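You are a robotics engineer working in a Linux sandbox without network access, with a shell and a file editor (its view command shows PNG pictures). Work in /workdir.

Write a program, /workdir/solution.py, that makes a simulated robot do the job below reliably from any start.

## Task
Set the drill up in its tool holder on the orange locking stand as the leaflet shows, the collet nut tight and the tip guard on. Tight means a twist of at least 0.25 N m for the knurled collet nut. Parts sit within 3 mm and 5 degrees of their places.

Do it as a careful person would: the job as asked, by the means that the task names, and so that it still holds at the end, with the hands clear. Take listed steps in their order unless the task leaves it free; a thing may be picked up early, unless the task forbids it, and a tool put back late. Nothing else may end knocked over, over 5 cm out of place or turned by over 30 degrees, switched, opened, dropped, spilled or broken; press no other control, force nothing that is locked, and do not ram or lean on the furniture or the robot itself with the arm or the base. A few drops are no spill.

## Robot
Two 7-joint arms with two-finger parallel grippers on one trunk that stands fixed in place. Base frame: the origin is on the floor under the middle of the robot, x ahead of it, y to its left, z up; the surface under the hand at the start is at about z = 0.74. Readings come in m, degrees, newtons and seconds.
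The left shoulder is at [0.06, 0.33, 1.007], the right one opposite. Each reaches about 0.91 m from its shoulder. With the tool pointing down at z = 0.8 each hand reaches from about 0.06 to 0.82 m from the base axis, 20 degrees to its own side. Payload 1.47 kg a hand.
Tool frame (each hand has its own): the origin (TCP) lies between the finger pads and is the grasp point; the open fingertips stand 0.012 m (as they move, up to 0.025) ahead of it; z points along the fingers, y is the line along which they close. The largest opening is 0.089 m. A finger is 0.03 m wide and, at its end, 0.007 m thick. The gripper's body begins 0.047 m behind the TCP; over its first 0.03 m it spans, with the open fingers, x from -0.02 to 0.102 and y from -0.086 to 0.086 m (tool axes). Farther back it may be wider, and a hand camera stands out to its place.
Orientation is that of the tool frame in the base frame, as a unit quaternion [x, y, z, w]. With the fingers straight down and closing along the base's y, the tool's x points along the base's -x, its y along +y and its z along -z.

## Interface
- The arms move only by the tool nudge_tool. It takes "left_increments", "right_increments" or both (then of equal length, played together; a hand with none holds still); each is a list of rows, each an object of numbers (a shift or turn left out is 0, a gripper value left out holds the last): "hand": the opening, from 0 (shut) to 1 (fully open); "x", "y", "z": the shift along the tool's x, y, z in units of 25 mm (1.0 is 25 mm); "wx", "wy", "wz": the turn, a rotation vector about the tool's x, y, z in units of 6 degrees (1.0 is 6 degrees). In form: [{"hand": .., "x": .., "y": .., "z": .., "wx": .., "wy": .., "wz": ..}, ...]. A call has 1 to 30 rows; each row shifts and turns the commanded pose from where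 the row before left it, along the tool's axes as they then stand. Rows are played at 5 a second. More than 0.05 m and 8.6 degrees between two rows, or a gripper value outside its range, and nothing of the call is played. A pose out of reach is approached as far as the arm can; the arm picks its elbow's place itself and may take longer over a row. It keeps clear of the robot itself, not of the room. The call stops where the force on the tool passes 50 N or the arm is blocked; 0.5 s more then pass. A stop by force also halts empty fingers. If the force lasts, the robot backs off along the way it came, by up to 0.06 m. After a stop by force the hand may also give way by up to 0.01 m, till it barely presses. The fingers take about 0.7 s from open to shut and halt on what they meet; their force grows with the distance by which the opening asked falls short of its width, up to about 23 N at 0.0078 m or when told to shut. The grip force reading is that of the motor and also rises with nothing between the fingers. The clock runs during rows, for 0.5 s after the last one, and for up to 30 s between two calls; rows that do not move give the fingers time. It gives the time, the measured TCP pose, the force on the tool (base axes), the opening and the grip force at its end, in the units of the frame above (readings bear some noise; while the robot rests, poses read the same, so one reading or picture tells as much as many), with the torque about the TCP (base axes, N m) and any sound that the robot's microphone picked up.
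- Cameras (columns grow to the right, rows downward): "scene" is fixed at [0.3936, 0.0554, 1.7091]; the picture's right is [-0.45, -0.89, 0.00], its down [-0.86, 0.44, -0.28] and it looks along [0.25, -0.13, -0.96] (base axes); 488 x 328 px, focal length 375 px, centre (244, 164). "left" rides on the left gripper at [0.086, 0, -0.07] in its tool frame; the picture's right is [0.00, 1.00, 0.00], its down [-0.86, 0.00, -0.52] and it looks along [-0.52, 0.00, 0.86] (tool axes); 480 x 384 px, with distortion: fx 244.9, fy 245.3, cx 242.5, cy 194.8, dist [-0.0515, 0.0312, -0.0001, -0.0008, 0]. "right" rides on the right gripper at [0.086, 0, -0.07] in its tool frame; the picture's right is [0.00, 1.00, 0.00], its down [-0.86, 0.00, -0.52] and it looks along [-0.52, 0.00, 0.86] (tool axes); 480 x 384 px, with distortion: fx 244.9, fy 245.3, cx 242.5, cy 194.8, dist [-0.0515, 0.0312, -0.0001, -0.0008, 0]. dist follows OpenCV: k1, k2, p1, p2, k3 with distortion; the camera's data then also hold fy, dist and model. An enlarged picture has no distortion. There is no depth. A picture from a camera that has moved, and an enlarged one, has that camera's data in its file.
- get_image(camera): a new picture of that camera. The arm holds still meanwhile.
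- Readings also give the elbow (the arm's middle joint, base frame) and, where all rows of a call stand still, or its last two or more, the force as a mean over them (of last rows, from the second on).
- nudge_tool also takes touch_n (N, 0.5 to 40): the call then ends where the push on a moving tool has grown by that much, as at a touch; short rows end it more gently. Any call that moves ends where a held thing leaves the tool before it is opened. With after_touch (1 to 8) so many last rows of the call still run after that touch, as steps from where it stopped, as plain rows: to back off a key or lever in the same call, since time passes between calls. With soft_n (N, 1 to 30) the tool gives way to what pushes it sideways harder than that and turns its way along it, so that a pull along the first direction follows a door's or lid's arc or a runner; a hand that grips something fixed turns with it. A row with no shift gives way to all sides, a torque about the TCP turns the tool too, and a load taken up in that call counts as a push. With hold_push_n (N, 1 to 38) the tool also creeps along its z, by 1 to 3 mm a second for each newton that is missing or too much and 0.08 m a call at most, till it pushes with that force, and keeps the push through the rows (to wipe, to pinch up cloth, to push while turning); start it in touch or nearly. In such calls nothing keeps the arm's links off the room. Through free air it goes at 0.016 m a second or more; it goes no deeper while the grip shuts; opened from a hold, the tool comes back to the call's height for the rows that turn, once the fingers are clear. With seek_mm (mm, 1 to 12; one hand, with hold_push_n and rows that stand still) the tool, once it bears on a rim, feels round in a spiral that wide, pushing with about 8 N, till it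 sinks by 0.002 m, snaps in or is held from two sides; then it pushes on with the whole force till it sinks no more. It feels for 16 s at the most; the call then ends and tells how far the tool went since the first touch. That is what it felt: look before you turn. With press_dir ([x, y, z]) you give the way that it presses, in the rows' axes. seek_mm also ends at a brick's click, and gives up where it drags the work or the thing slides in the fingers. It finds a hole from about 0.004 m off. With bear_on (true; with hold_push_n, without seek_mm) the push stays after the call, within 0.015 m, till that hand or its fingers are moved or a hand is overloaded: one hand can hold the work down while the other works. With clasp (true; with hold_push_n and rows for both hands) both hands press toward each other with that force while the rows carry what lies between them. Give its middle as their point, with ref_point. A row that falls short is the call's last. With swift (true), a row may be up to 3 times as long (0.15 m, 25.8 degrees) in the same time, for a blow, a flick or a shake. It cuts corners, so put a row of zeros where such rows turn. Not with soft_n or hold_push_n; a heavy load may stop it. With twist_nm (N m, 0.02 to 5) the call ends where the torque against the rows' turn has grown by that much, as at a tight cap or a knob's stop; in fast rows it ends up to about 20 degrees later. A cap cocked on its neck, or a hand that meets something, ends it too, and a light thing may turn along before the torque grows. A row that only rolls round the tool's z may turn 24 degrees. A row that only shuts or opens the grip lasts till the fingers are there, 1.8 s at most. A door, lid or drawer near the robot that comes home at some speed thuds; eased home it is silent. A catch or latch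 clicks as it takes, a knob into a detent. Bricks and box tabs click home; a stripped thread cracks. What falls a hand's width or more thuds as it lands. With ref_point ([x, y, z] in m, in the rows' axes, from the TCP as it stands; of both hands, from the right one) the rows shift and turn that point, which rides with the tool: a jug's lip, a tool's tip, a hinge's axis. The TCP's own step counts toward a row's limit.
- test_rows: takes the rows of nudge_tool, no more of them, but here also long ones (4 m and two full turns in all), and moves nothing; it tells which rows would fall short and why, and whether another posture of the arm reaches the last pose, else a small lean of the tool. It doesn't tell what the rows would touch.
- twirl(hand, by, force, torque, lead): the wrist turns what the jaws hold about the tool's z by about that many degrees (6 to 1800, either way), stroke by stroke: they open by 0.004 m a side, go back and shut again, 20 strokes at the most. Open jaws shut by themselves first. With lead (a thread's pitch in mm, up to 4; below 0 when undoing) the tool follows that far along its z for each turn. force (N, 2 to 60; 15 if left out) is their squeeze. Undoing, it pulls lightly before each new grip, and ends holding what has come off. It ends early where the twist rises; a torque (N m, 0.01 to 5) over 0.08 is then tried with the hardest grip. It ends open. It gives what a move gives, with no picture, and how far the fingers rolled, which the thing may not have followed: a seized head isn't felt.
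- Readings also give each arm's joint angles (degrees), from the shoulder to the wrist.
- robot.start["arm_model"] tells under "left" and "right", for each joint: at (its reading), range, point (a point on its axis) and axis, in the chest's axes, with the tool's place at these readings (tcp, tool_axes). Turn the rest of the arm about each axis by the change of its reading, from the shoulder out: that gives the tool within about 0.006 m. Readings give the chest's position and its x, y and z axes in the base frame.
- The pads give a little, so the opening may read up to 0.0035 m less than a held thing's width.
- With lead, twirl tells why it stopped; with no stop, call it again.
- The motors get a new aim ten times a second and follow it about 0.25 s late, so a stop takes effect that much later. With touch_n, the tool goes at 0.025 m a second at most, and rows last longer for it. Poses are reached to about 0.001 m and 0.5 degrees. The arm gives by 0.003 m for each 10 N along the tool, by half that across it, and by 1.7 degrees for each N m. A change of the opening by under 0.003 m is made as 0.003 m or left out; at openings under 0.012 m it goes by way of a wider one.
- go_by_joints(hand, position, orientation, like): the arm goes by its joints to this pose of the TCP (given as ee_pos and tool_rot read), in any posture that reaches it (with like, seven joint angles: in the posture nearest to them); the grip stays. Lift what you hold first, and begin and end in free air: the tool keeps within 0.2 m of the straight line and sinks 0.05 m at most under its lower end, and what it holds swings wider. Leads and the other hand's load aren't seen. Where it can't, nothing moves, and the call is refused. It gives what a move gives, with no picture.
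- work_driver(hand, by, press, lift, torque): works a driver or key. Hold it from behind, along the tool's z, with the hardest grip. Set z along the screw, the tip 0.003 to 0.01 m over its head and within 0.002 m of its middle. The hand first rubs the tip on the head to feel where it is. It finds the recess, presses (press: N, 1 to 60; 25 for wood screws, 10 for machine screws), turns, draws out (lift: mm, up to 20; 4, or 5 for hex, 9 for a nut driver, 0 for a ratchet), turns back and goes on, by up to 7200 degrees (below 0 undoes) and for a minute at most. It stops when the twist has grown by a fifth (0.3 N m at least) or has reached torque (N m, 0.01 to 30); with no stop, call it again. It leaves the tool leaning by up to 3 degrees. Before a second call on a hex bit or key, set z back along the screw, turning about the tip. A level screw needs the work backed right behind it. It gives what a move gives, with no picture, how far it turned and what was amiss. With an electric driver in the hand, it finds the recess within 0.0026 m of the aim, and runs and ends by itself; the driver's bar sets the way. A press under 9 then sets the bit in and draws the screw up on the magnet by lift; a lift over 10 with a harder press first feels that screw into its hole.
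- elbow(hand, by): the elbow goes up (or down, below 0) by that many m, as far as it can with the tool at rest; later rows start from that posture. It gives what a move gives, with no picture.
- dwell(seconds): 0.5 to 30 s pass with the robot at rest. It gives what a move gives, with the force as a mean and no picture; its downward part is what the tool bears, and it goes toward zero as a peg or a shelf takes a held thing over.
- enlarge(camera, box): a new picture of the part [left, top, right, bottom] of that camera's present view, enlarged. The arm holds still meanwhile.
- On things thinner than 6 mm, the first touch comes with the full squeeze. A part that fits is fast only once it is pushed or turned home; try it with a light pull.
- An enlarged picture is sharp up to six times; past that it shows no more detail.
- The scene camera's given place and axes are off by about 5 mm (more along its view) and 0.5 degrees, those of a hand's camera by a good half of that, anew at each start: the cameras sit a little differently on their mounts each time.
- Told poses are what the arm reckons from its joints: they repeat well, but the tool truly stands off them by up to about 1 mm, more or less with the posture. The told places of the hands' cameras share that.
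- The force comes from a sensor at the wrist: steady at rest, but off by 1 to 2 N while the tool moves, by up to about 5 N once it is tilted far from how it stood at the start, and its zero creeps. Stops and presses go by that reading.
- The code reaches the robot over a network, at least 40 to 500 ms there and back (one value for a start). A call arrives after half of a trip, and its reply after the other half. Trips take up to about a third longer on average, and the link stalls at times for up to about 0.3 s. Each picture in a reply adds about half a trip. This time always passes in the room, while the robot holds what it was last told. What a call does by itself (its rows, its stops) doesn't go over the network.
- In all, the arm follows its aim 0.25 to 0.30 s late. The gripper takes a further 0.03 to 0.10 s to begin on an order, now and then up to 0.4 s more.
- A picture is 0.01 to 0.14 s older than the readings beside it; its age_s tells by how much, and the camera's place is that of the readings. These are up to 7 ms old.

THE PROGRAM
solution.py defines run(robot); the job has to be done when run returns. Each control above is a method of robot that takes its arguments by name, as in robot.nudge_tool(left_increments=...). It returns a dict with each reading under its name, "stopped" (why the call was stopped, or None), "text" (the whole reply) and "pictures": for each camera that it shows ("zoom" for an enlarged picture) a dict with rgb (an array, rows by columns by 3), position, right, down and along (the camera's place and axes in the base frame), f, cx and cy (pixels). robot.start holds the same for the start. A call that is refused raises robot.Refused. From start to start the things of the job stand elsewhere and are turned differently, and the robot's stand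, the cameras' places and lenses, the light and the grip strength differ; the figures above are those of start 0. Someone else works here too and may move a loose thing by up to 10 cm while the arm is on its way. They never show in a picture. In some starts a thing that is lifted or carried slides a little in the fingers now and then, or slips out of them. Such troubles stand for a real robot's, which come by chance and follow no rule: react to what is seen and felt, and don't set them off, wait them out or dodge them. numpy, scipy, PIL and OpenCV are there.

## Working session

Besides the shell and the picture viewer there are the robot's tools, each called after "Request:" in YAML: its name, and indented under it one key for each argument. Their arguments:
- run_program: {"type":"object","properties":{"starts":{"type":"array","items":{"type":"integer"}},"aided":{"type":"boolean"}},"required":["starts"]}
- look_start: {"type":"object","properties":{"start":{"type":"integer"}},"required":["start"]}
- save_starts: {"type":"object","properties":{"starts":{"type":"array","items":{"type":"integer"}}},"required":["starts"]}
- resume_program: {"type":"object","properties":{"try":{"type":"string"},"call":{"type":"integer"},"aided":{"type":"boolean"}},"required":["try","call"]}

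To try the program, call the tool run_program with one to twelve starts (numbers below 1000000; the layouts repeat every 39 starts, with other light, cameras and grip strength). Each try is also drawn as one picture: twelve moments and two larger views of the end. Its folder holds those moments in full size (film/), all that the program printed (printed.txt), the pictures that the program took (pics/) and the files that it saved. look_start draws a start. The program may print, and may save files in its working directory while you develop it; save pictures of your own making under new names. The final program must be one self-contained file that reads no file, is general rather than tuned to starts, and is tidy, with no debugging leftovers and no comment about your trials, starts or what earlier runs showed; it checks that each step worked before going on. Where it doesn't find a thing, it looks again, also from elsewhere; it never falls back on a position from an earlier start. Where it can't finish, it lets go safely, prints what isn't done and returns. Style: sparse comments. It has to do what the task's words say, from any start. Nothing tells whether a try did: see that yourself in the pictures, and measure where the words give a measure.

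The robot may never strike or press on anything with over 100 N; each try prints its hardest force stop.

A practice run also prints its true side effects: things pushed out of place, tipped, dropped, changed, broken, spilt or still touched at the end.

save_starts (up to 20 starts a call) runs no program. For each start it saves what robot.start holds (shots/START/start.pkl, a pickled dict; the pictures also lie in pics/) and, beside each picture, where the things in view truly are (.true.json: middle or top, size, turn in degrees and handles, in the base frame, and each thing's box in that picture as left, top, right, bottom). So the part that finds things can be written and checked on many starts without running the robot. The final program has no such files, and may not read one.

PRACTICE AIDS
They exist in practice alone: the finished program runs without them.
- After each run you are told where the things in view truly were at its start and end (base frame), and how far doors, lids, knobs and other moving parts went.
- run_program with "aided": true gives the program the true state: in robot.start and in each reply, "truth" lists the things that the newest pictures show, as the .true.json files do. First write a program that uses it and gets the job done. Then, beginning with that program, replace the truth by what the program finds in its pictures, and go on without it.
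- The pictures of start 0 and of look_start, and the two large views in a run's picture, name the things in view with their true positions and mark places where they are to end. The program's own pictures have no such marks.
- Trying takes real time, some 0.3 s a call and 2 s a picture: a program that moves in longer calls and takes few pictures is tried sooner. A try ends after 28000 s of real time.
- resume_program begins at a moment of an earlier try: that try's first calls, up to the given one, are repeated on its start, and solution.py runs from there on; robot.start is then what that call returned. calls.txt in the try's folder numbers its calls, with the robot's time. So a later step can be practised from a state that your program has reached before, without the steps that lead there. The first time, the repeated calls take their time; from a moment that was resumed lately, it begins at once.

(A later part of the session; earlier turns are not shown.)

```bash
cd /workdir && ls && cat lib0.py && cat solution.py | tail -40
```

```text
lib0.py
mont.py
pics
pk.py
runs
shots
solution.py
start0
v
import time, pickle
import numpy as np
from scipy.spatial.transform import Rotation as Rot
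np.set_printoptions(precision=4,suppress=True,linewidth=170)
DOWN=np.diag([-1.,1,-1])
def rot(axis,deg):
    a=np.asarray(axis,float); return Rot.from_rotvec(a/np.linalg.norm(a)*np.radians(deg)).as_matrix()
X,Y,Z=np.eye(3)
class Bot:
    def __init__(s,robot):
        s.r=robot; s.last=robot.start; s.n=0
    def call(s,name,**kw):
        r=getattr(s.r,name)(**kw)
        if 'left_ee_pos' in r: s.last=r
        return r
    def pose(s,h):
        return np.array(s.last[h+'_ee_pos']),Rot.from_quat(s.last[h+'_tool_rot']).as_matrix()
    def rows(s,p0,R0,p1,R1,step=0.03,ang=7,grip=None):
        rv=Rot.from_matrix(R0.T@R1).as_rotvec()
        n=max(1,int(np.ceil(max(np.linalg.norm(p1-p0)/step,np.degrees(np.linalg.norm(rv))/ang))))
        out=[];R=R0
        for i in range(n):
            d=R.T@(p1-p0)/n/0.025; w=np.degrees(rv)/n/6
            row=dict(zip(('x','y','z','wx','wy','wz'),map(float,[*d,*w])))
            if grip is not None: row['hand']=grip/0.089
            out.append(row); R=R@Rot.from_rotvec(rv/n).as_matrix()
        return out
    def move(s,h,p,R=None,step=0.03,ang=7,grip=None,**kw):
        p0,R0=s.pose(h); R=R0 if R is None else R; p=np.array(p,float)
        rows=s.rows(p0,R0,p,R,step,ang,grip)
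        for i in range(0,len(rows),30):
            r=s.call('nudge_tool',**{h+'_increments':rows[i:i+30]},**kw)
            if r['stopped']: break
        p1,R1=s.pose(h)
        print('move',h,p1,'err mm',(p1-p)*1e3,'deg %.2f'%np.degrees(Rot.from_matrix(R1.T@R).magnitude()),r['stopped'],'F',r[h+'_contact_force'],'q',r[h+'_joint angles'],'t',r['clock'])
        return r
    def grip(s,h,w):
        r=s.call('nudge_tool',**{h+'_increments':[{'hand':min(1,w/0.089)}]})
        print('grip',r[h+'_grip_width'],r[h+'_grip_force'],r['stopped'])
        return r
    def snap(s,name,cam,box=None):
        r=s.call('get_image',camera=cam) if box is None else s.call('enlarge',camera=cam,box=[float(b) for b in box])
        pic=dict(r['pictures'][cam if box is None else 'zoom'])
        pic['state']={k:v for k,v in s.last.items() if k not in('pictures','arm_model','text')}
        pickle.dump(pic,open(name+'.pkl','wb'))
        return pic
def project(c,P):
    d=np.asarray(P,float)-c['position']
    z=d@c['along']
    return np.stack([c['cx']+c['f']*(d@c['right'])/z,c['cy']+c.get('fy',c['f'])*(d@c['down'])/z],-1)
def rz(a):
    c,s=np.cos(a),np.sin(a);o=np.zeros_like(c);i=o+1
    return np.stack([np.stack([c,-s,o],-1),np.stack([s,c,o],-1),np.stack([o,o,i],-1)],-2)
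def ry(a):
    c,s=np.cos(a),np.sin(a);o=np.zeros_like(c);i=o+1
    return np.stack([np.stack([c,o,s],-1),np.stack([o,i,o],-1),np.stack([-s,o,c],-1)],-2)
E=np.array([0.0525,0,0.293]);F=np.array([-0.0775,0,0.3425]);G=np.array([-0.076,0,0.2468]);FL=np.diag([-1.,-1,1])
LIM=np.array([[-175.0, 175.0], [-116.0, 118.0], [-175.0, 175.0], [-3.0, 181.0], [-175.0, 175.0], [-95.0, 178.0], [-175.0, 175.0]])
SH={'left':np.array([0.06,0.33,1.007]),'right':np.array([0.06,-0.33,1.007])}
SG={'left':np.array([-1,1,-1,1,-1,1,-1]),'right':np.ones(7)}
def fk(h,q):
    q=np.radians(np.array(q)*SG[h]);R=rz(q[0])@ry(q[1])@rz(q[2]);e=SH[h]+R@E;R=R@ry(q[3]);w=e+R@F
    R=R@rz(q[4])@ry(q[5]);return w+R@G,R@rz(q[6])@FL,e,w
def ik_all(h,p,R):
    q7=np.radians(np.arange(-172,172.1,1.));R6=R@FL@rz(-q7);v=p-R6@G-SH[h]
    e,f=np.linalg.norm(E),np.linalg.norm(F)
    c=((v**2).sum(1)-e*e-f*f)/(2*e*f);ok=np.abs(c)<1
    q7,R6,v,c=q7[ok],R6[ok],v[ok],c[ok]
    q4=np.arccos(c)+np.arctan2(E[0],E[2])-np.arctan2(F[0],F[2])
    v4=ry(-q4)@E+F;v6=np.einsum('nji,nj->ni',R6,v);s=-v6[:,1]/v4[:,0];ok=np.abs(s)<1
    q7,R6,q4,v4,v6,s=[a[ok] for a in(q7,R6,q4,v4,v6,s)]
    out=[];el=[]
    for q5 in(np.arcsin(s),np.pi-np.arcsin(s)):
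        q6=np.arctan2(v4[:,0]*np.cos(q5),v4[:,2])-np.arctan2(v6[:,0],v6[:,2])
        R3=R6@ry(-q6)@rz(-q5)@ry(-q4)
        for k in(1,-1):
            q2=k*np.arccos(np.clip(R3[:,2,2],-1,1));q1=np.arctan2(k*R3[:,1,2],k*R3[:,0,2]);q3=np.arctan2(k*R3[:,2,1],-k*R3[:,2,0])
            out.append(np.stack([q1,q2,q3,q4,q5,q6,q7],1));el.append(R3@E)
    Q=np.degrees(np.concatenate(out))*SG[h];Q=(Q+180)%360-180;el=np.concatenate(el)
    ok=((Q>LIM[:,0]+3)&(Q<LIM[:,1]-3)).all(1)
    return Q[ok],el[ok]
def ik(h,p,R):
    Q,el=ik_all(h,np.array(p,float),R)
    if not len(Q): return None
    cost=(Q[:,2]/60)**2+(Q[:,4]/120)**2+(Q[:,0]/150)**2-el[:,2]*5+(np.maximum(0,np.abs(Q[:,6])-150)/20)**2
    return Q[np.argmin(cost)]
def goj(b,h,p,R):
    q=ik(h,p,R)
    if q is None: print('no ik',p); return False
    t=b.last['clock']
    try: r=b.call('go_by_joints',hand=h,position=[float(x) for x in p],orientation=[float(x) for x in Rot.from_matrix(R).as_quat()],like=[float(x) for x in q])
    except b.r.Refused as e: print('refused',e); return False
    p1,R1=b.pose(h)
    print('goj',h,p1,'err',(p1-p)*1e3,'%.2f'%np.degrees(Rot.from_matrix(R1.T@R).magnitude()),r['stopped'],q.round(),r[h+'_joint angles'],'dt %.1f'%(r['clock']-t))
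    return True
CP=np.array([0.0862,0,-0.0698]);CR=np.array([[0,1,0],[-0.856,0,-0.517],[-0.517,0,0.856]]).T
def cam_pose(pos,target,down):
    a=np.array(target,float)-pos;a/=np.linalg.norm(a);d=np.array(down,float);d-=a*(d@a);d/=np.linalg.norm(d)
    R=Rot.from_matrix(np.c_[np.cross(d,a),d,a]@CR.T).as_matrix();return np.array(pos)-R@CP,R
def zoom_at(b,h,name,P,size):
    p,R=b.pose(h);d=CR.T@(R.T@(np.array(P)-p)-CP);u=242.5+245*d[0]/d[2];v=194.8+245*d[1]/d[2];s=max(40,245*size/2/d[2])
    u=np.clip(u,s,480-s);v=np.clip(v,.8*s,384-.8*s)
    return b.snap(name,h,[u-s,v-.8*s,u+s,v+.8*s])
def tip(w): return -0.030+np.sqrt(0.055**2-(w/2-0.009)**2)
def show(b,h,tag=''):
    r=b.last;p,R=b.pose(h)
    print(tag,p,'F',r.get(h+'_mean force',r[h+'_contact_force']),'T',r[h+'_wrist_torque'],'w',r[h+'_grip_width'],r[h+'_grip_force'],r['stopped'],[ (k,r[k]) for k in r if not k.startswith(('left_','right_','chest')) and k not in('text','pictures','stopped','truth','clock') and 'allow a turn' not in k])
def tr(b,name):
    r=b.call('get_image',camera='scene')
    for t in r.get('truth',[]):
        if name in t['name']: print('   TRUE',t)
def truth(b,name):
    return [t for t in b.r.start['truth'] if name in t['name']][0]
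def settle(b,h,p,R):
    for i in range(4):
        p0,R0=b.pose(h)
        if np.linalg.norm(p0-p)<.0005: break
        b.call('nudge_tool',**{h+'_increments':b.rows(p0,R0,np.array(p),R)})
def gR(yaw,lean=0):
    return rot(Z,yaw)@rot(Y,-lean)@np.diag([1.,-1,-1])
def pickplace(b,h,name,C,w,depth_z,S,zs,zend,zover,yaw=0,lean=0,yaw2=0,touch=6,op=.012):
    """C: base point; depth_z: fingertip height over the base; zs: expected seat of the base"""
    R=gR(yaw,lean);p=np.array(C)+Z*depth_z-R[:,2]*tip(w)
    b.grip(h,w+op)
    goj(b,h,p+.10*Z,R)
    b.snap(name+'_look',h,[120,96,360,288])
    b.move(h,p+.015*Z,R);settle(b,h,p+.015*Z,R);b.move(h,p,R,touch_n=4);settle(b,h,p,R);show(b,h,'at')
    b.grip(h,0);show(b,h,'gripped')
    p0,R0=b.pose(h);ph=R0.T@(C-p0)
    b.move(h,p+.13*Z,R);b.call('dwell',seconds=.5);show(b,h,'lifted');tr(b,name)
    R2=gR(yaw2,lean);p2=S-R2@ph
    goj(b,h,p2+(zover+.02)*Z,R2);b.move(h,p2+zover*Z,R2);settle(b,h,p2+zover*Z,R2);b.call('dwell',seconds=.5);show(b,h,'over');tr(b,name)
    b.snap(name+'_over',h,[120,96,360,288])
    r=b.move(h,p2+zend*Z,R2,step=.003,touch_n=touch);b.call('dwell',seconds=.5);show(b,h,'in');print('base z',(b.pose(h)[0]+R2@ph)[2]);tr(b,name)
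    b.snap(name+'_in',h,[120,96,360,288])
def leave(b,h,name,w):
    b.grip(h,w);tr(b,name)
    p0,R0=b.pose(h);b.move(h,p0+.06*Z);b.snap(name+'_done',h,[120,96,360,288])
def tr(b,name):
    r=b.call('get_image',camera='scene')
    for t in r.get('truth',[]):
        if name in t['name']: print('   TRUE',t)
def truth(b,name):
    return [t for t in b.r.start['truth'] if name in t['name']][0]
def settle(b,h,p,R):
    for i in range(4):
        p0,R0=b.pose(h)
        if np.linalg.norm(p0-p)<.0005: break
        b.call('nudge_tool',**{h+'_increments':b.rows(p0,R0,np.array(p),R)})
def gR(yaw,lean=0):
    return rot(Z,yaw)@rot(Y,-lean)@np.diag([1.,-1,-1])
def pickplace(b,h,name,C,w,depth_z,S,zs,zend,zover,yaw=0,lean=0,yaw2=0,touch=6,op=.012):
    """C: base point; depth_z: fingertip height over the base; zs: expected seat of the base"""
    R=gR(yaw,lean);p=np.array(C)+Z*depth_z-R[:,2]*tip(w)
    b.grip(h,w+op)
    goj(b,h,p+.10*Z,R)
    b.snap(name+'_look',h,[120,96,360,288])
    b.move(h,p+.015*Z,R);settle(b,h,p+.015*Z,R);b.move(h,p,R,touch_n=4);settle(b,h,p,R);show(b,h,'at')
    b.grip(h,0);show(b,h,'gripped')
    p0,R0=b.pose(h);ph=R0.T@(C-p0)
    b.move(h,p+.13*Z,R);b.call('dwell',seconds=.5);show(b,h,'lifted');tr(b,name)
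    R2=gR(yaw2,lean);p2=S-R2@ph
    goj(b,h,p2+(zover+.02)*Z,R2);b.move(h,p2+zover*Z,R2);settle(b,h,p2+zover*Z,R2);b.call('dwell',seconds=.5);show(b,h,'over');tr(b,name)
    b.snap(name+'_over',h,[120,96,360,288])
    r=b.move(h,p2+zend*Z,R2,step=.003,touch_n=touch);b.call('dwell',seconds=.5);show(b,h,'in');print('base z',(b.pose(h)[0]+R2@ph)[2]);tr(b,name)
    b.snap(name+'_in',h,[120,96,360,288])
def leave(b,h,name,w):
    b.grip(h,w);tr(b,name)
    p0,R0=b.pose(h);b.move(h,p0+.06*Z);b.snap(name+'_done',h,[120,96,360,288])
def run(robot):
    b=Bot(robot)
    R=gR(0,25)
    for h,sg in (('left',1),('right',-1)):
        goj(b,h,np.array([.60,.19*sg,1.22])-R@CP,R)
    for h in SH:
        for i in range(2):
            for j in range(3):
                b.snap(f'sv_{h}_{i}{j}',h,[92+150*i,12+120*j,242+150*i,132+120*j])
```

```bash
cd /workdir && cat pk.py mont.py && ls runs && ls runs/010_start0 && cat shots/0/pics/*scene*.true.json | head -120
```

```text
import pickle,sys,cv2,numpy as np
from mont import mont
def load(f): return pickle.load(open(f,'rb'))
def ortho(pic,P,u,v,w,h,res):
    """resample pic on the plane through P spanned by u (right), v (down); mm grid ticks"""
    a=(np.arange(int(w/res))*res-w/2)[None,:,None]; b=(np.arange(int(h/res))*res-h/2)[:,None,None]
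    d=np.array(P)+a*np.array(u)+b*np.array(v)-pic['position']
    z=d@pic['along']
    mx=pic['cx']+pic['f']*(d@pic['right'])/z-.5; my=pic['cy']+pic['f']*(d@pic['down'])/z-.5
    im=cv2.remap(np.ascontiguousarray(pic['rgb'][...,::-1]),mx.astype('f'),my.astype('f'),cv2.INTER_CUBIC)
    im=(255*(im/255.)**(1/1.6)).astype('u1')
    for k in range(-int(w*100),int(w*100)+1):
        x=int((k*.005+w/2)/res); cv2.line(im,(x,0),(x,10 if k%2 else 20),(0,255,255),1)
        if k%2==0: cv2.putText(im,str(k*5),(x+2,30),0,.4,(0,255,255))
    for k in range(-int(h*100),int(h*100)+1):
        y=int((k*.005+h/2)/res); cv2.line(im,(0,y),(10 if k%2 else 20,y),(0,255,255),1)
        if k%2==0: cv2.putText(im,str(-k*5),(22,y+4),0,.4,(0,255,255))
    return im
def side(pic,P,w,h,res):
    d=np.array(P)-pic['position'];u=np.cross(d,[0,0,1.]);u/=np.linalg.norm(u)
    return ortho(pic,P,u,[0,0,-1.],w,h,res)
def top(pic,P,w,h,res): return ortho(pic,P,[0,-1.,0],[-1.,0,0],w,h,res)
import sys, cv2, numpy as np
def mont(files, out, cols=2, scale=1.0, gain=1.0):
    ims=[cv2.imread(f) if isinstance(f,str) else f for f in files]
    ims=[cv2.resize(i,None,fx=scale,fy=scale,interpolation=cv2.INTER_CUBIC) for i in ims]
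    h=max(i.shape[0] for i in ims); w=max(i.shape[1] for i in ims)
    rows=(len(ims)+cols-1)//cols
    M=np.zeros((rows*h,cols*w,3),np.uint8)
    for k,i in enumerate(ims):
        i=np.clip(255*(i/255.)**(1/gain),0,255).astype(np.uint8)
        M[k//cols*h:k//cols*h+i.shape[0],k%cols*w:k%cols*w+i.shape[1]]=i
    cv2.imwrite(out,M)
if __name__=='__main__':
    mont(sys.argv[5:],sys.argv[1],int(sys.argv[2]),float(sys.argv[3]),float(sys.argv[4]))
001_start0
003_start0
004_start0
005_start0
006_start8
007_start8
008_start8
009_start8
010_start0
010_start1
010_start10
010_start11
010_start12
010_start2
010_start3
010_start4
010_start5
010_start6
010_start7
010_start9
calls.txt
film
film.png
pics
printed.txt
solution.py
sv_left_00.pkl
sv_left_01.pkl
sv_left_02.pkl
sv_left_10.pkl
sv_left_11.pkl
sv_left_12.pkl
sv_right_00.pkl
sv_right_01.pkl
sv_right_02.pkl
sv_right_10.pkl
sv_right_11.pkl
sv_right_12.pkl
{"time_s": 0.0, "things": [{"name": "tool holder", "centre": [0.694, -0.041, 0.762], "size": [0.043, 0.046, 0.125], "yaw": 179.0, "tilt": 90, "foot_top_z": [0.74, 0.783], "box": [214, 129, 241, 173]}, {"name": "marking ring", "centre": [0.788, 0.125, 0.746], "size": [0.046, 0.046, 0.012], "yaw": -124.0, "tilt": 0, "foot_top_z": [0.74, 0.752], "box": [145, 139, 163, 157]}, {"name": "collet", "centre": [0.566, -0.145, 0.76], "size": [0.026, 0.026, 0.04], "yaw": 95.0, "tilt": 0, "foot_top_z": [0.74, 0.78], "box": [277, 168, 288, 181]}, {"name": "drill bit", "centre": [0.74, -0.125, 0.786], "size": [0.012, 0.012, 0.085], "yaw": 180.0, "tilt": 0, "foot_top_z": [0.744, 0.829], "box": [243, 110, 248, 123]}, {"name": "tip guard", "centre": [0.559, -0.002, 0.764], "size": [0.023, 0.023, 0.048], "yaw": -60.0, "tilt": 0, "foot_top_z": [0.74, 0.788], "box": [230, 196, 239, 207]}, {"name":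 "knurled collet nut", "centre": [0.56, -0.081, 0.753], "size": [0.043, 0.043, 0.026], "yaw": -148.0, "tilt": 0, "foot_top_z": [0.74, 0.766], "box": [253, 179, 270, 197]}]}
```

```bash
cd /workdir && cat > st.py <<'EOF'
import pickle,cv2,numpy as np,sys
def load(f): return pickle.load(open(f,'rb'))
def stitch(n,h):
    rows=[]
    for j in range(3):
        rows.append(np.hstack([load(f'runs/010_start{n}/sv_{h}_{i}{j}.pkl')['rgb'] for i in range(2)]))
    return np.vstack(rows)
if __name__=='__main__':
    n=sys.argv[1]
    im=np.hstack([stitch(n,'left'),stitch(n,'right')])[...,::-1]
    cv2.imwrite(f'v/sv{n}.png',im)
    p=load(f'runs/010_start{n}/sv_left_00.pkl'); print({k:v for k,v in p.items() if k not in('rgb',)})
EOF
python3 st.py 0; python3 st.py 3 >/dev/null; python3 - <<'EOF'
import json,glob
for n in range(20):
    t=json.load(open(glob.glob(f'/workdir/shots/{n}/pics/*scene*.true.json')[0]))
    print(n,' | '.join(f"{x['name'].split()[-1]} {x['centre'][0]:.3f},{x['centre'][1]:.3f}"+(f" y{x['yaw']:.0f}" if 'holder' in x['name'] else '') for x in t['things']))
EOF
```

```text
{'position': array([0.6005, 0.1901, 1.2204]), 'right': array([-1.e-04, -1.e+00, -4.e-04]), 'down': array([-0.9942,  0.    ,  0.1074]), 'along': array([-1.074e-01,  5.000e-04, -9.942e-01]), 'f': 762.5, 'cx': 479.3, 'cy': 579.7, 'age_s': 0.132, 'state': {'stopped': None, 'clock': 7.9, 'left_ee_pos': [0.5514, 0.1899, 1.1204], 'left_tool_rot': [0.976, 0.0, 0.216, 0.0], 'left_contact_force': [0.1, 0.2, 0.2], 'left_wrist_torque': [-0.02, 0.03, -0.01], 'left_grip_width': 0.0888, 'left_grip_force': 0.1, 'left_joint angles': [17.0, -11.9, 1.6, 113.1, -9.0, 55.3, 22.2], 'left_elbow': [0.051, 0.3311, 1.305], 'right_ee_pos': [0.5518, -0.1903, 1.1201], 'right_tool_rot': [0.976, 0.001, 0.216, 0.0], 'right_contact_force':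 [0.4, -0.5, 0.1], 'right_wrist_torque': [0.07, 0.08, 0.03], 'right_grip_width': 0.0888, 'right_grip_force': 0.1, 'right_joint angles': [16.4, -11.8, 2.2, 113.0, -8.9, 55.4, 22.1], 'right_elbow': [0.051, -0.3311, 1.3051], 'chest position': [-0.0001, 0.0001, 1.0069], 'chest axes': [[1.0, 0.0, 0.0], [0.0, 1.0, 0.0], [0.0, 0.0, 1.0]]}}
0 holder 0.694,-0.041 y179 | ring 0.788,0.125 | collet 0.566,-0.145 | bit 0.740,-0.125 | guard 0.559,-0.002 | nut 0.560,-0.081
1 holder 0.630,0.193 y-175 | ring 0.641,0.365 | collet 0.694,0.171 | bit 0.690,-0.075 | guard 0.528,0.119 | nut 0.446,0.122
2 holder 0.653,0.005 y-60 | ring 0.361,0.174 | collet 0.666,0.179 | bit 0.640,-0.225 | guard 0.549,-0.190 | nut 0.417,-0.157
3 holder 0.538,0.060 y-91 | ring 0.620,0.337 | collet 0.418,0.163 | bit 0.690,-0.125 | guard 0.634,-0.110 | nut 0.836,-0.215
4 holder 0.611,0.187 y171 | ring 0.429,-0.008 | collet 0.497,0.068 | bit 0.640,-0.225 | guard 0.495,-0.133 | nut 0.580,-0.177 | leaflet 0.831,-0.040
5 holder 0.729,-0.090 y89 | ring 0.697,0.229 | collet 0.516,0.282 | bit 0.690,-0.175 | guard 0.589,-0.096 | nut 0.516,-0.158
6 holder 0.586,0.155 y-171 | ring 0.504,0.111 | collet 0.569,-0.025 | bit 0.690,-0.125 | guard 0.624,-0.054 | nut 0.733,0.004
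7 holder 0.507,-0.004 y-129 | ring 0.437,0.320 | collet 0.442,-0.008 | bit 0.640,-0.075 | guard 0.822,-0.083 | nut 0.511,0.138
8 holder 0.459,-0.121 y89 | ring 0.371,-0.070 | collet 0.447,0.166 | bit 0.690,-0.275 | guard 0.518,-0.134 | nut 0.753,-0.086
9 holder 0.658,0.132 y14 | ring 0.420,-0.038 | collet 0.583,-0.262 | bit 0.690,-0.275 | guard 0.545,-0.017 | nut 0.828,-0.394
10 holder 0.456,-0.113 y119 | ring 0.567,0.173 | collet 0.598,0.294 | bit 0.690,-0.275 | guard 0.717,-0.194 | nut 0.546,0.091
11 holder 0.532,0.216 y-117 | ring 0.446,-0.002 | collet 0.585,-0.152 | bit 0.640,-0.225 | guard 0.427,-0.121 | nut 0.481,-0.210
12 holder 0.451,0.179 y21 | ring 0.520,0.053 | collet 0.689,0.305 | bit 0.690,-0.125 | guard 0.675,-0.050 | nut 0.719,0.199
13 holder 0.583,0.208 y145 | ring 0.707,0.044 | collet 0.522,0.254 | bit 0.640,-0.225 | guard 0.669,-0.040 | nut 0.727,-0.162
14 holder 0.590,-0.071 y-155 | ring 0.685,0.169 | collet 0.652,0.072 | bit 0.640,-0.125 | guard 0.440,-0.014 | nut 0.495,0.139
15 holder 0.651,-0.031 y-82 | ring 0.471,0.199 | collet 0.384,0.133 | bit 0.640,-0.225 | guard 0.549,-0.227 | nut 0.405,0.001
16 holder 0.538,0.010 y66 | ring 0.710,0.125 | collet 0.479,0.229 | bit 0.690,-0.175 | guard 0.522,-0.107 | nut 0.517,0.125
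17 holder 0.434,0.326 y16 | ring 0.714,0.312 | collet 0.486,-0.013 | bit 0.640,-0.025 | guard 0.680,0.105 | nut 0.717,0.018
18 holder 0.593,0.406 y17 | ring 0.433,0.284 | collet 0.487,0.146 | bit 0.640,-0.075 | guard 0.499,0.035 | nut 0.468,-0.049
19 holder 0.668,-0.049 y-116 | ring 0.393,0.058 | collet 0.654,0.126 | bit 0.640,-0.225 | guard 0.566,-0.249 | nut 0.661,0.060
```

View /workdir/v/sv0.png

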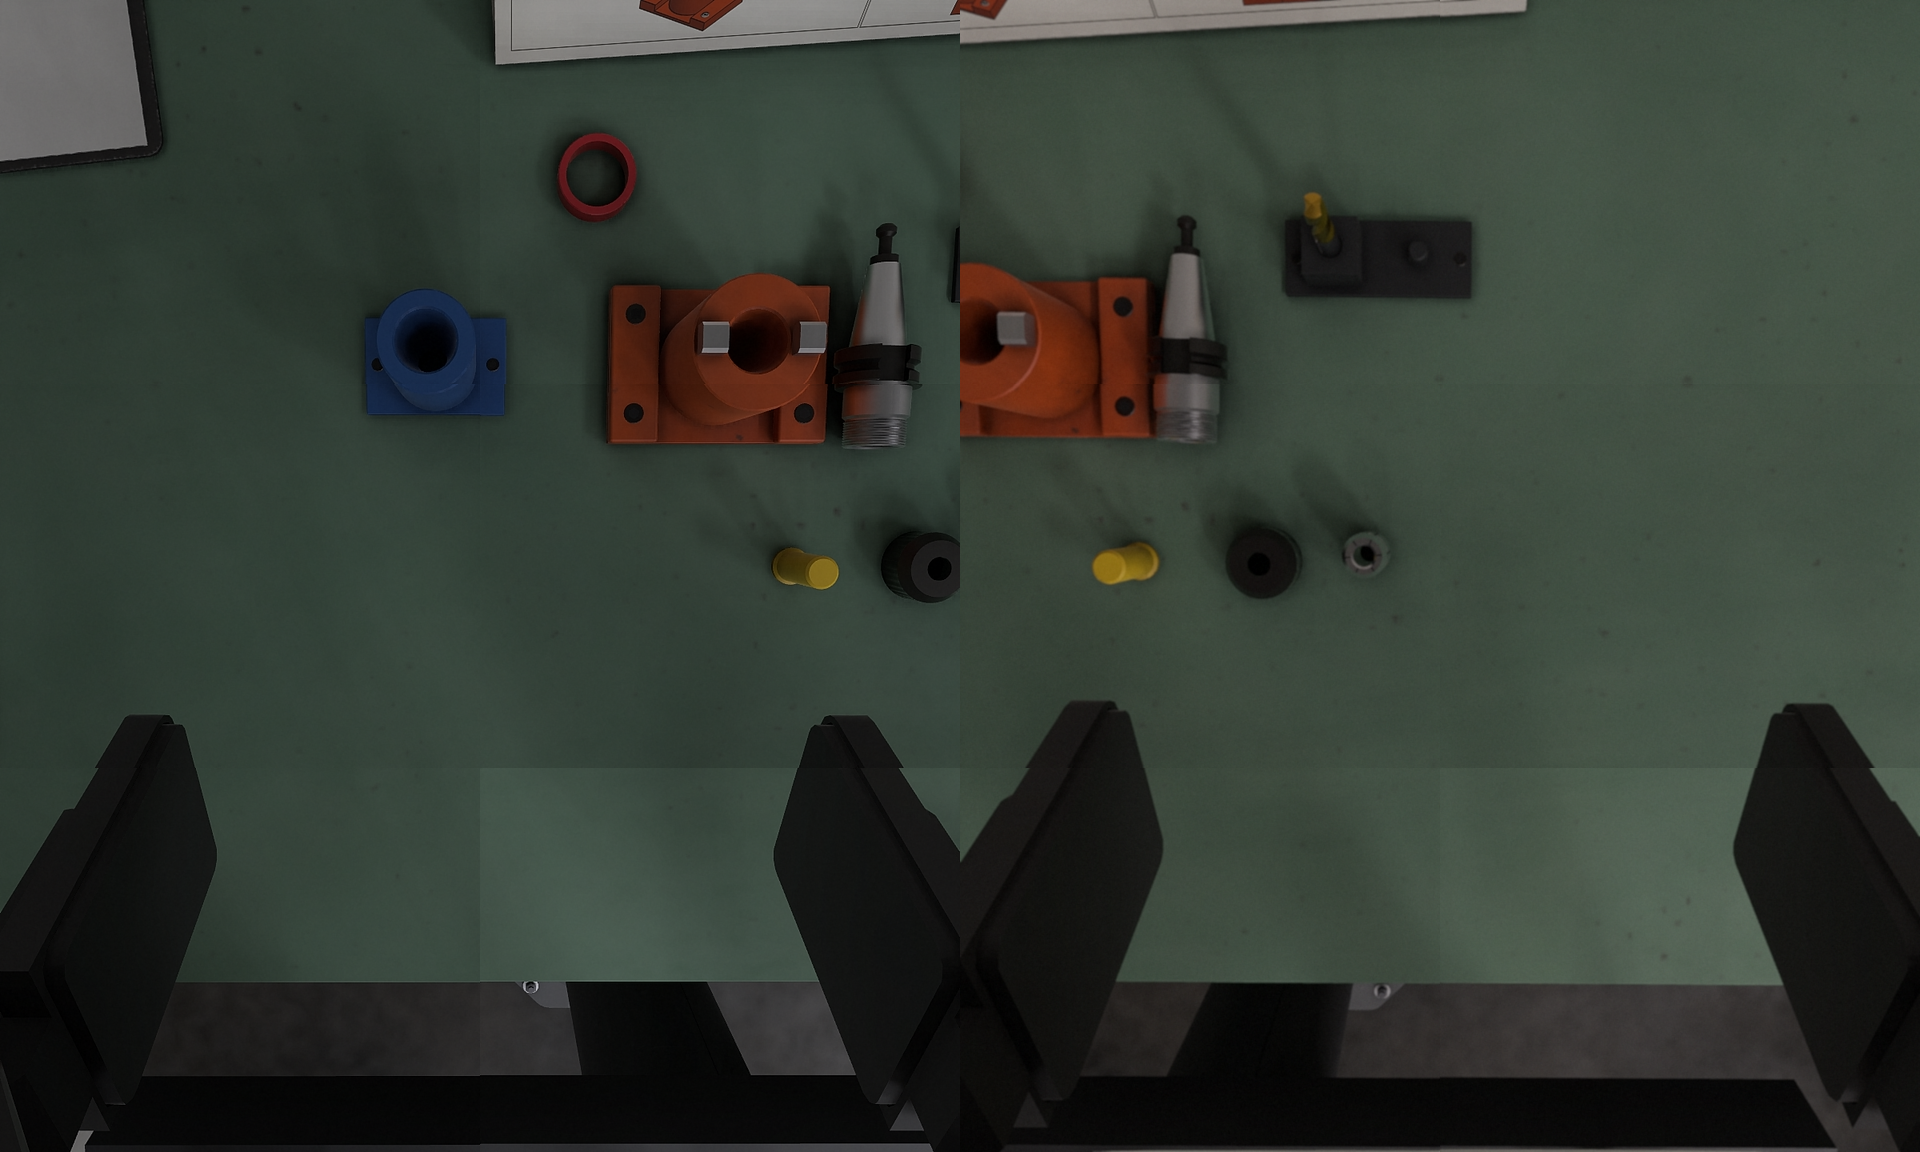

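```bash
cd /workdir && python3 - <<'EOF'
import st,cv2,numpy as np
for name,ns in (('a',(1,2,3,4)),('b',(5,6,7,9)),('c',(10,11,12,0))):
    ims=[cv2.resize(np.hstack([st.stitch(n,'left'),st.stitch(n,'right')])[:1000,:,::-1],None,fx=.52,fy=.52,interpolation=cv2.INTER_AREA) for n in ns]
    M=np.vstack([np.hstack(ims[:2]),np.hstack(ims[2:])])
    cv2.imwrite(f'v/sv_{name}.png',(255*(M/255.)**(1/1.4)).astype('u1'))
for i in range(2):
  for j in range(3):
    p=st.load(f'runs/010_start3/sv_left_{i}{j}.pkl'); print(i,j,{k:v for k,v in p.items() if k not in('rgb','state')})
EOF
```

```text
0 0 {'position': array([0.6004, 0.1909, 1.2203]), 'right': array([ 0.0022, -1.    ,  0.0027]), 'down': array([-0.9942, -0.0019,  0.1067]), 'along': array([-0.1067, -0.0029, -0.9942]), 'f': 762.5, 'cx': 479.3, 'cy': 579.7, 'age_s': 0.039}
0 1 {'position': array([0.6003, 0.1909, 1.2203]), 'right': array([ 0.0022, -1.    ,  0.0027]), 'down': array([-0.9942, -0.0019,  0.1067]), 'along': array([-0.1067, -0.0029, -0.9942]), 'f': 771.5, 'cx': 481.5, 'cy': 200.9, 'age_s': 0.039}
0 2 {'position': array([0.6004, 0.1909, 1.2203]), 'right': array([ 0.0022, -1.    ,  0.0026]), 'down': array([-0.9942, -0.002 ,  0.1067]), 'along': array([-0.1067, -0.0029, -0.9942]), 'f': 763.0, 'cx': 479.6, 'cy': -178.6, 'age_s': 0.049}
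1 0 {'position': array([0.6004, 0.1909, 1.2203]), 'right': array([ 0.0022, -1.    ,  0.0027]), 'down': array([-0.9942, -0.002 ,  0.1067]), 'along': array([-0.1067, -0.0029, -0.9942]), 'f': 761.0, 'cx': 2.9, 'cy': 579.3, 'age_s': 0.042}
1 1 {'position': array([0.6003, 0.1909, 1.2203]), 'right': array([ 0.0022, -1.    ,  0.0027]), 'down': array([-0.9942, -0.002 ,  0.1067]), 'along': array([-0.1067, -0.0029, -0.9942]), 'f': 769.0, 'cx': 1.5, 'cy': 200.8, 'age_s': 0.019}
1 2 {'position': array([0.6003, 0.1909, 1.2203]), 'right': array([ 0.0022, -1.    ,  0.0027]), 'down': array([-0.9942, -0.0019,  0.1067]), 'along': array([-0.1067, -0.0029, -0.9942]), 'f': 760.4, 'cx': 2.9, 'cy': -178.0, 'age_s': 0.019}
```

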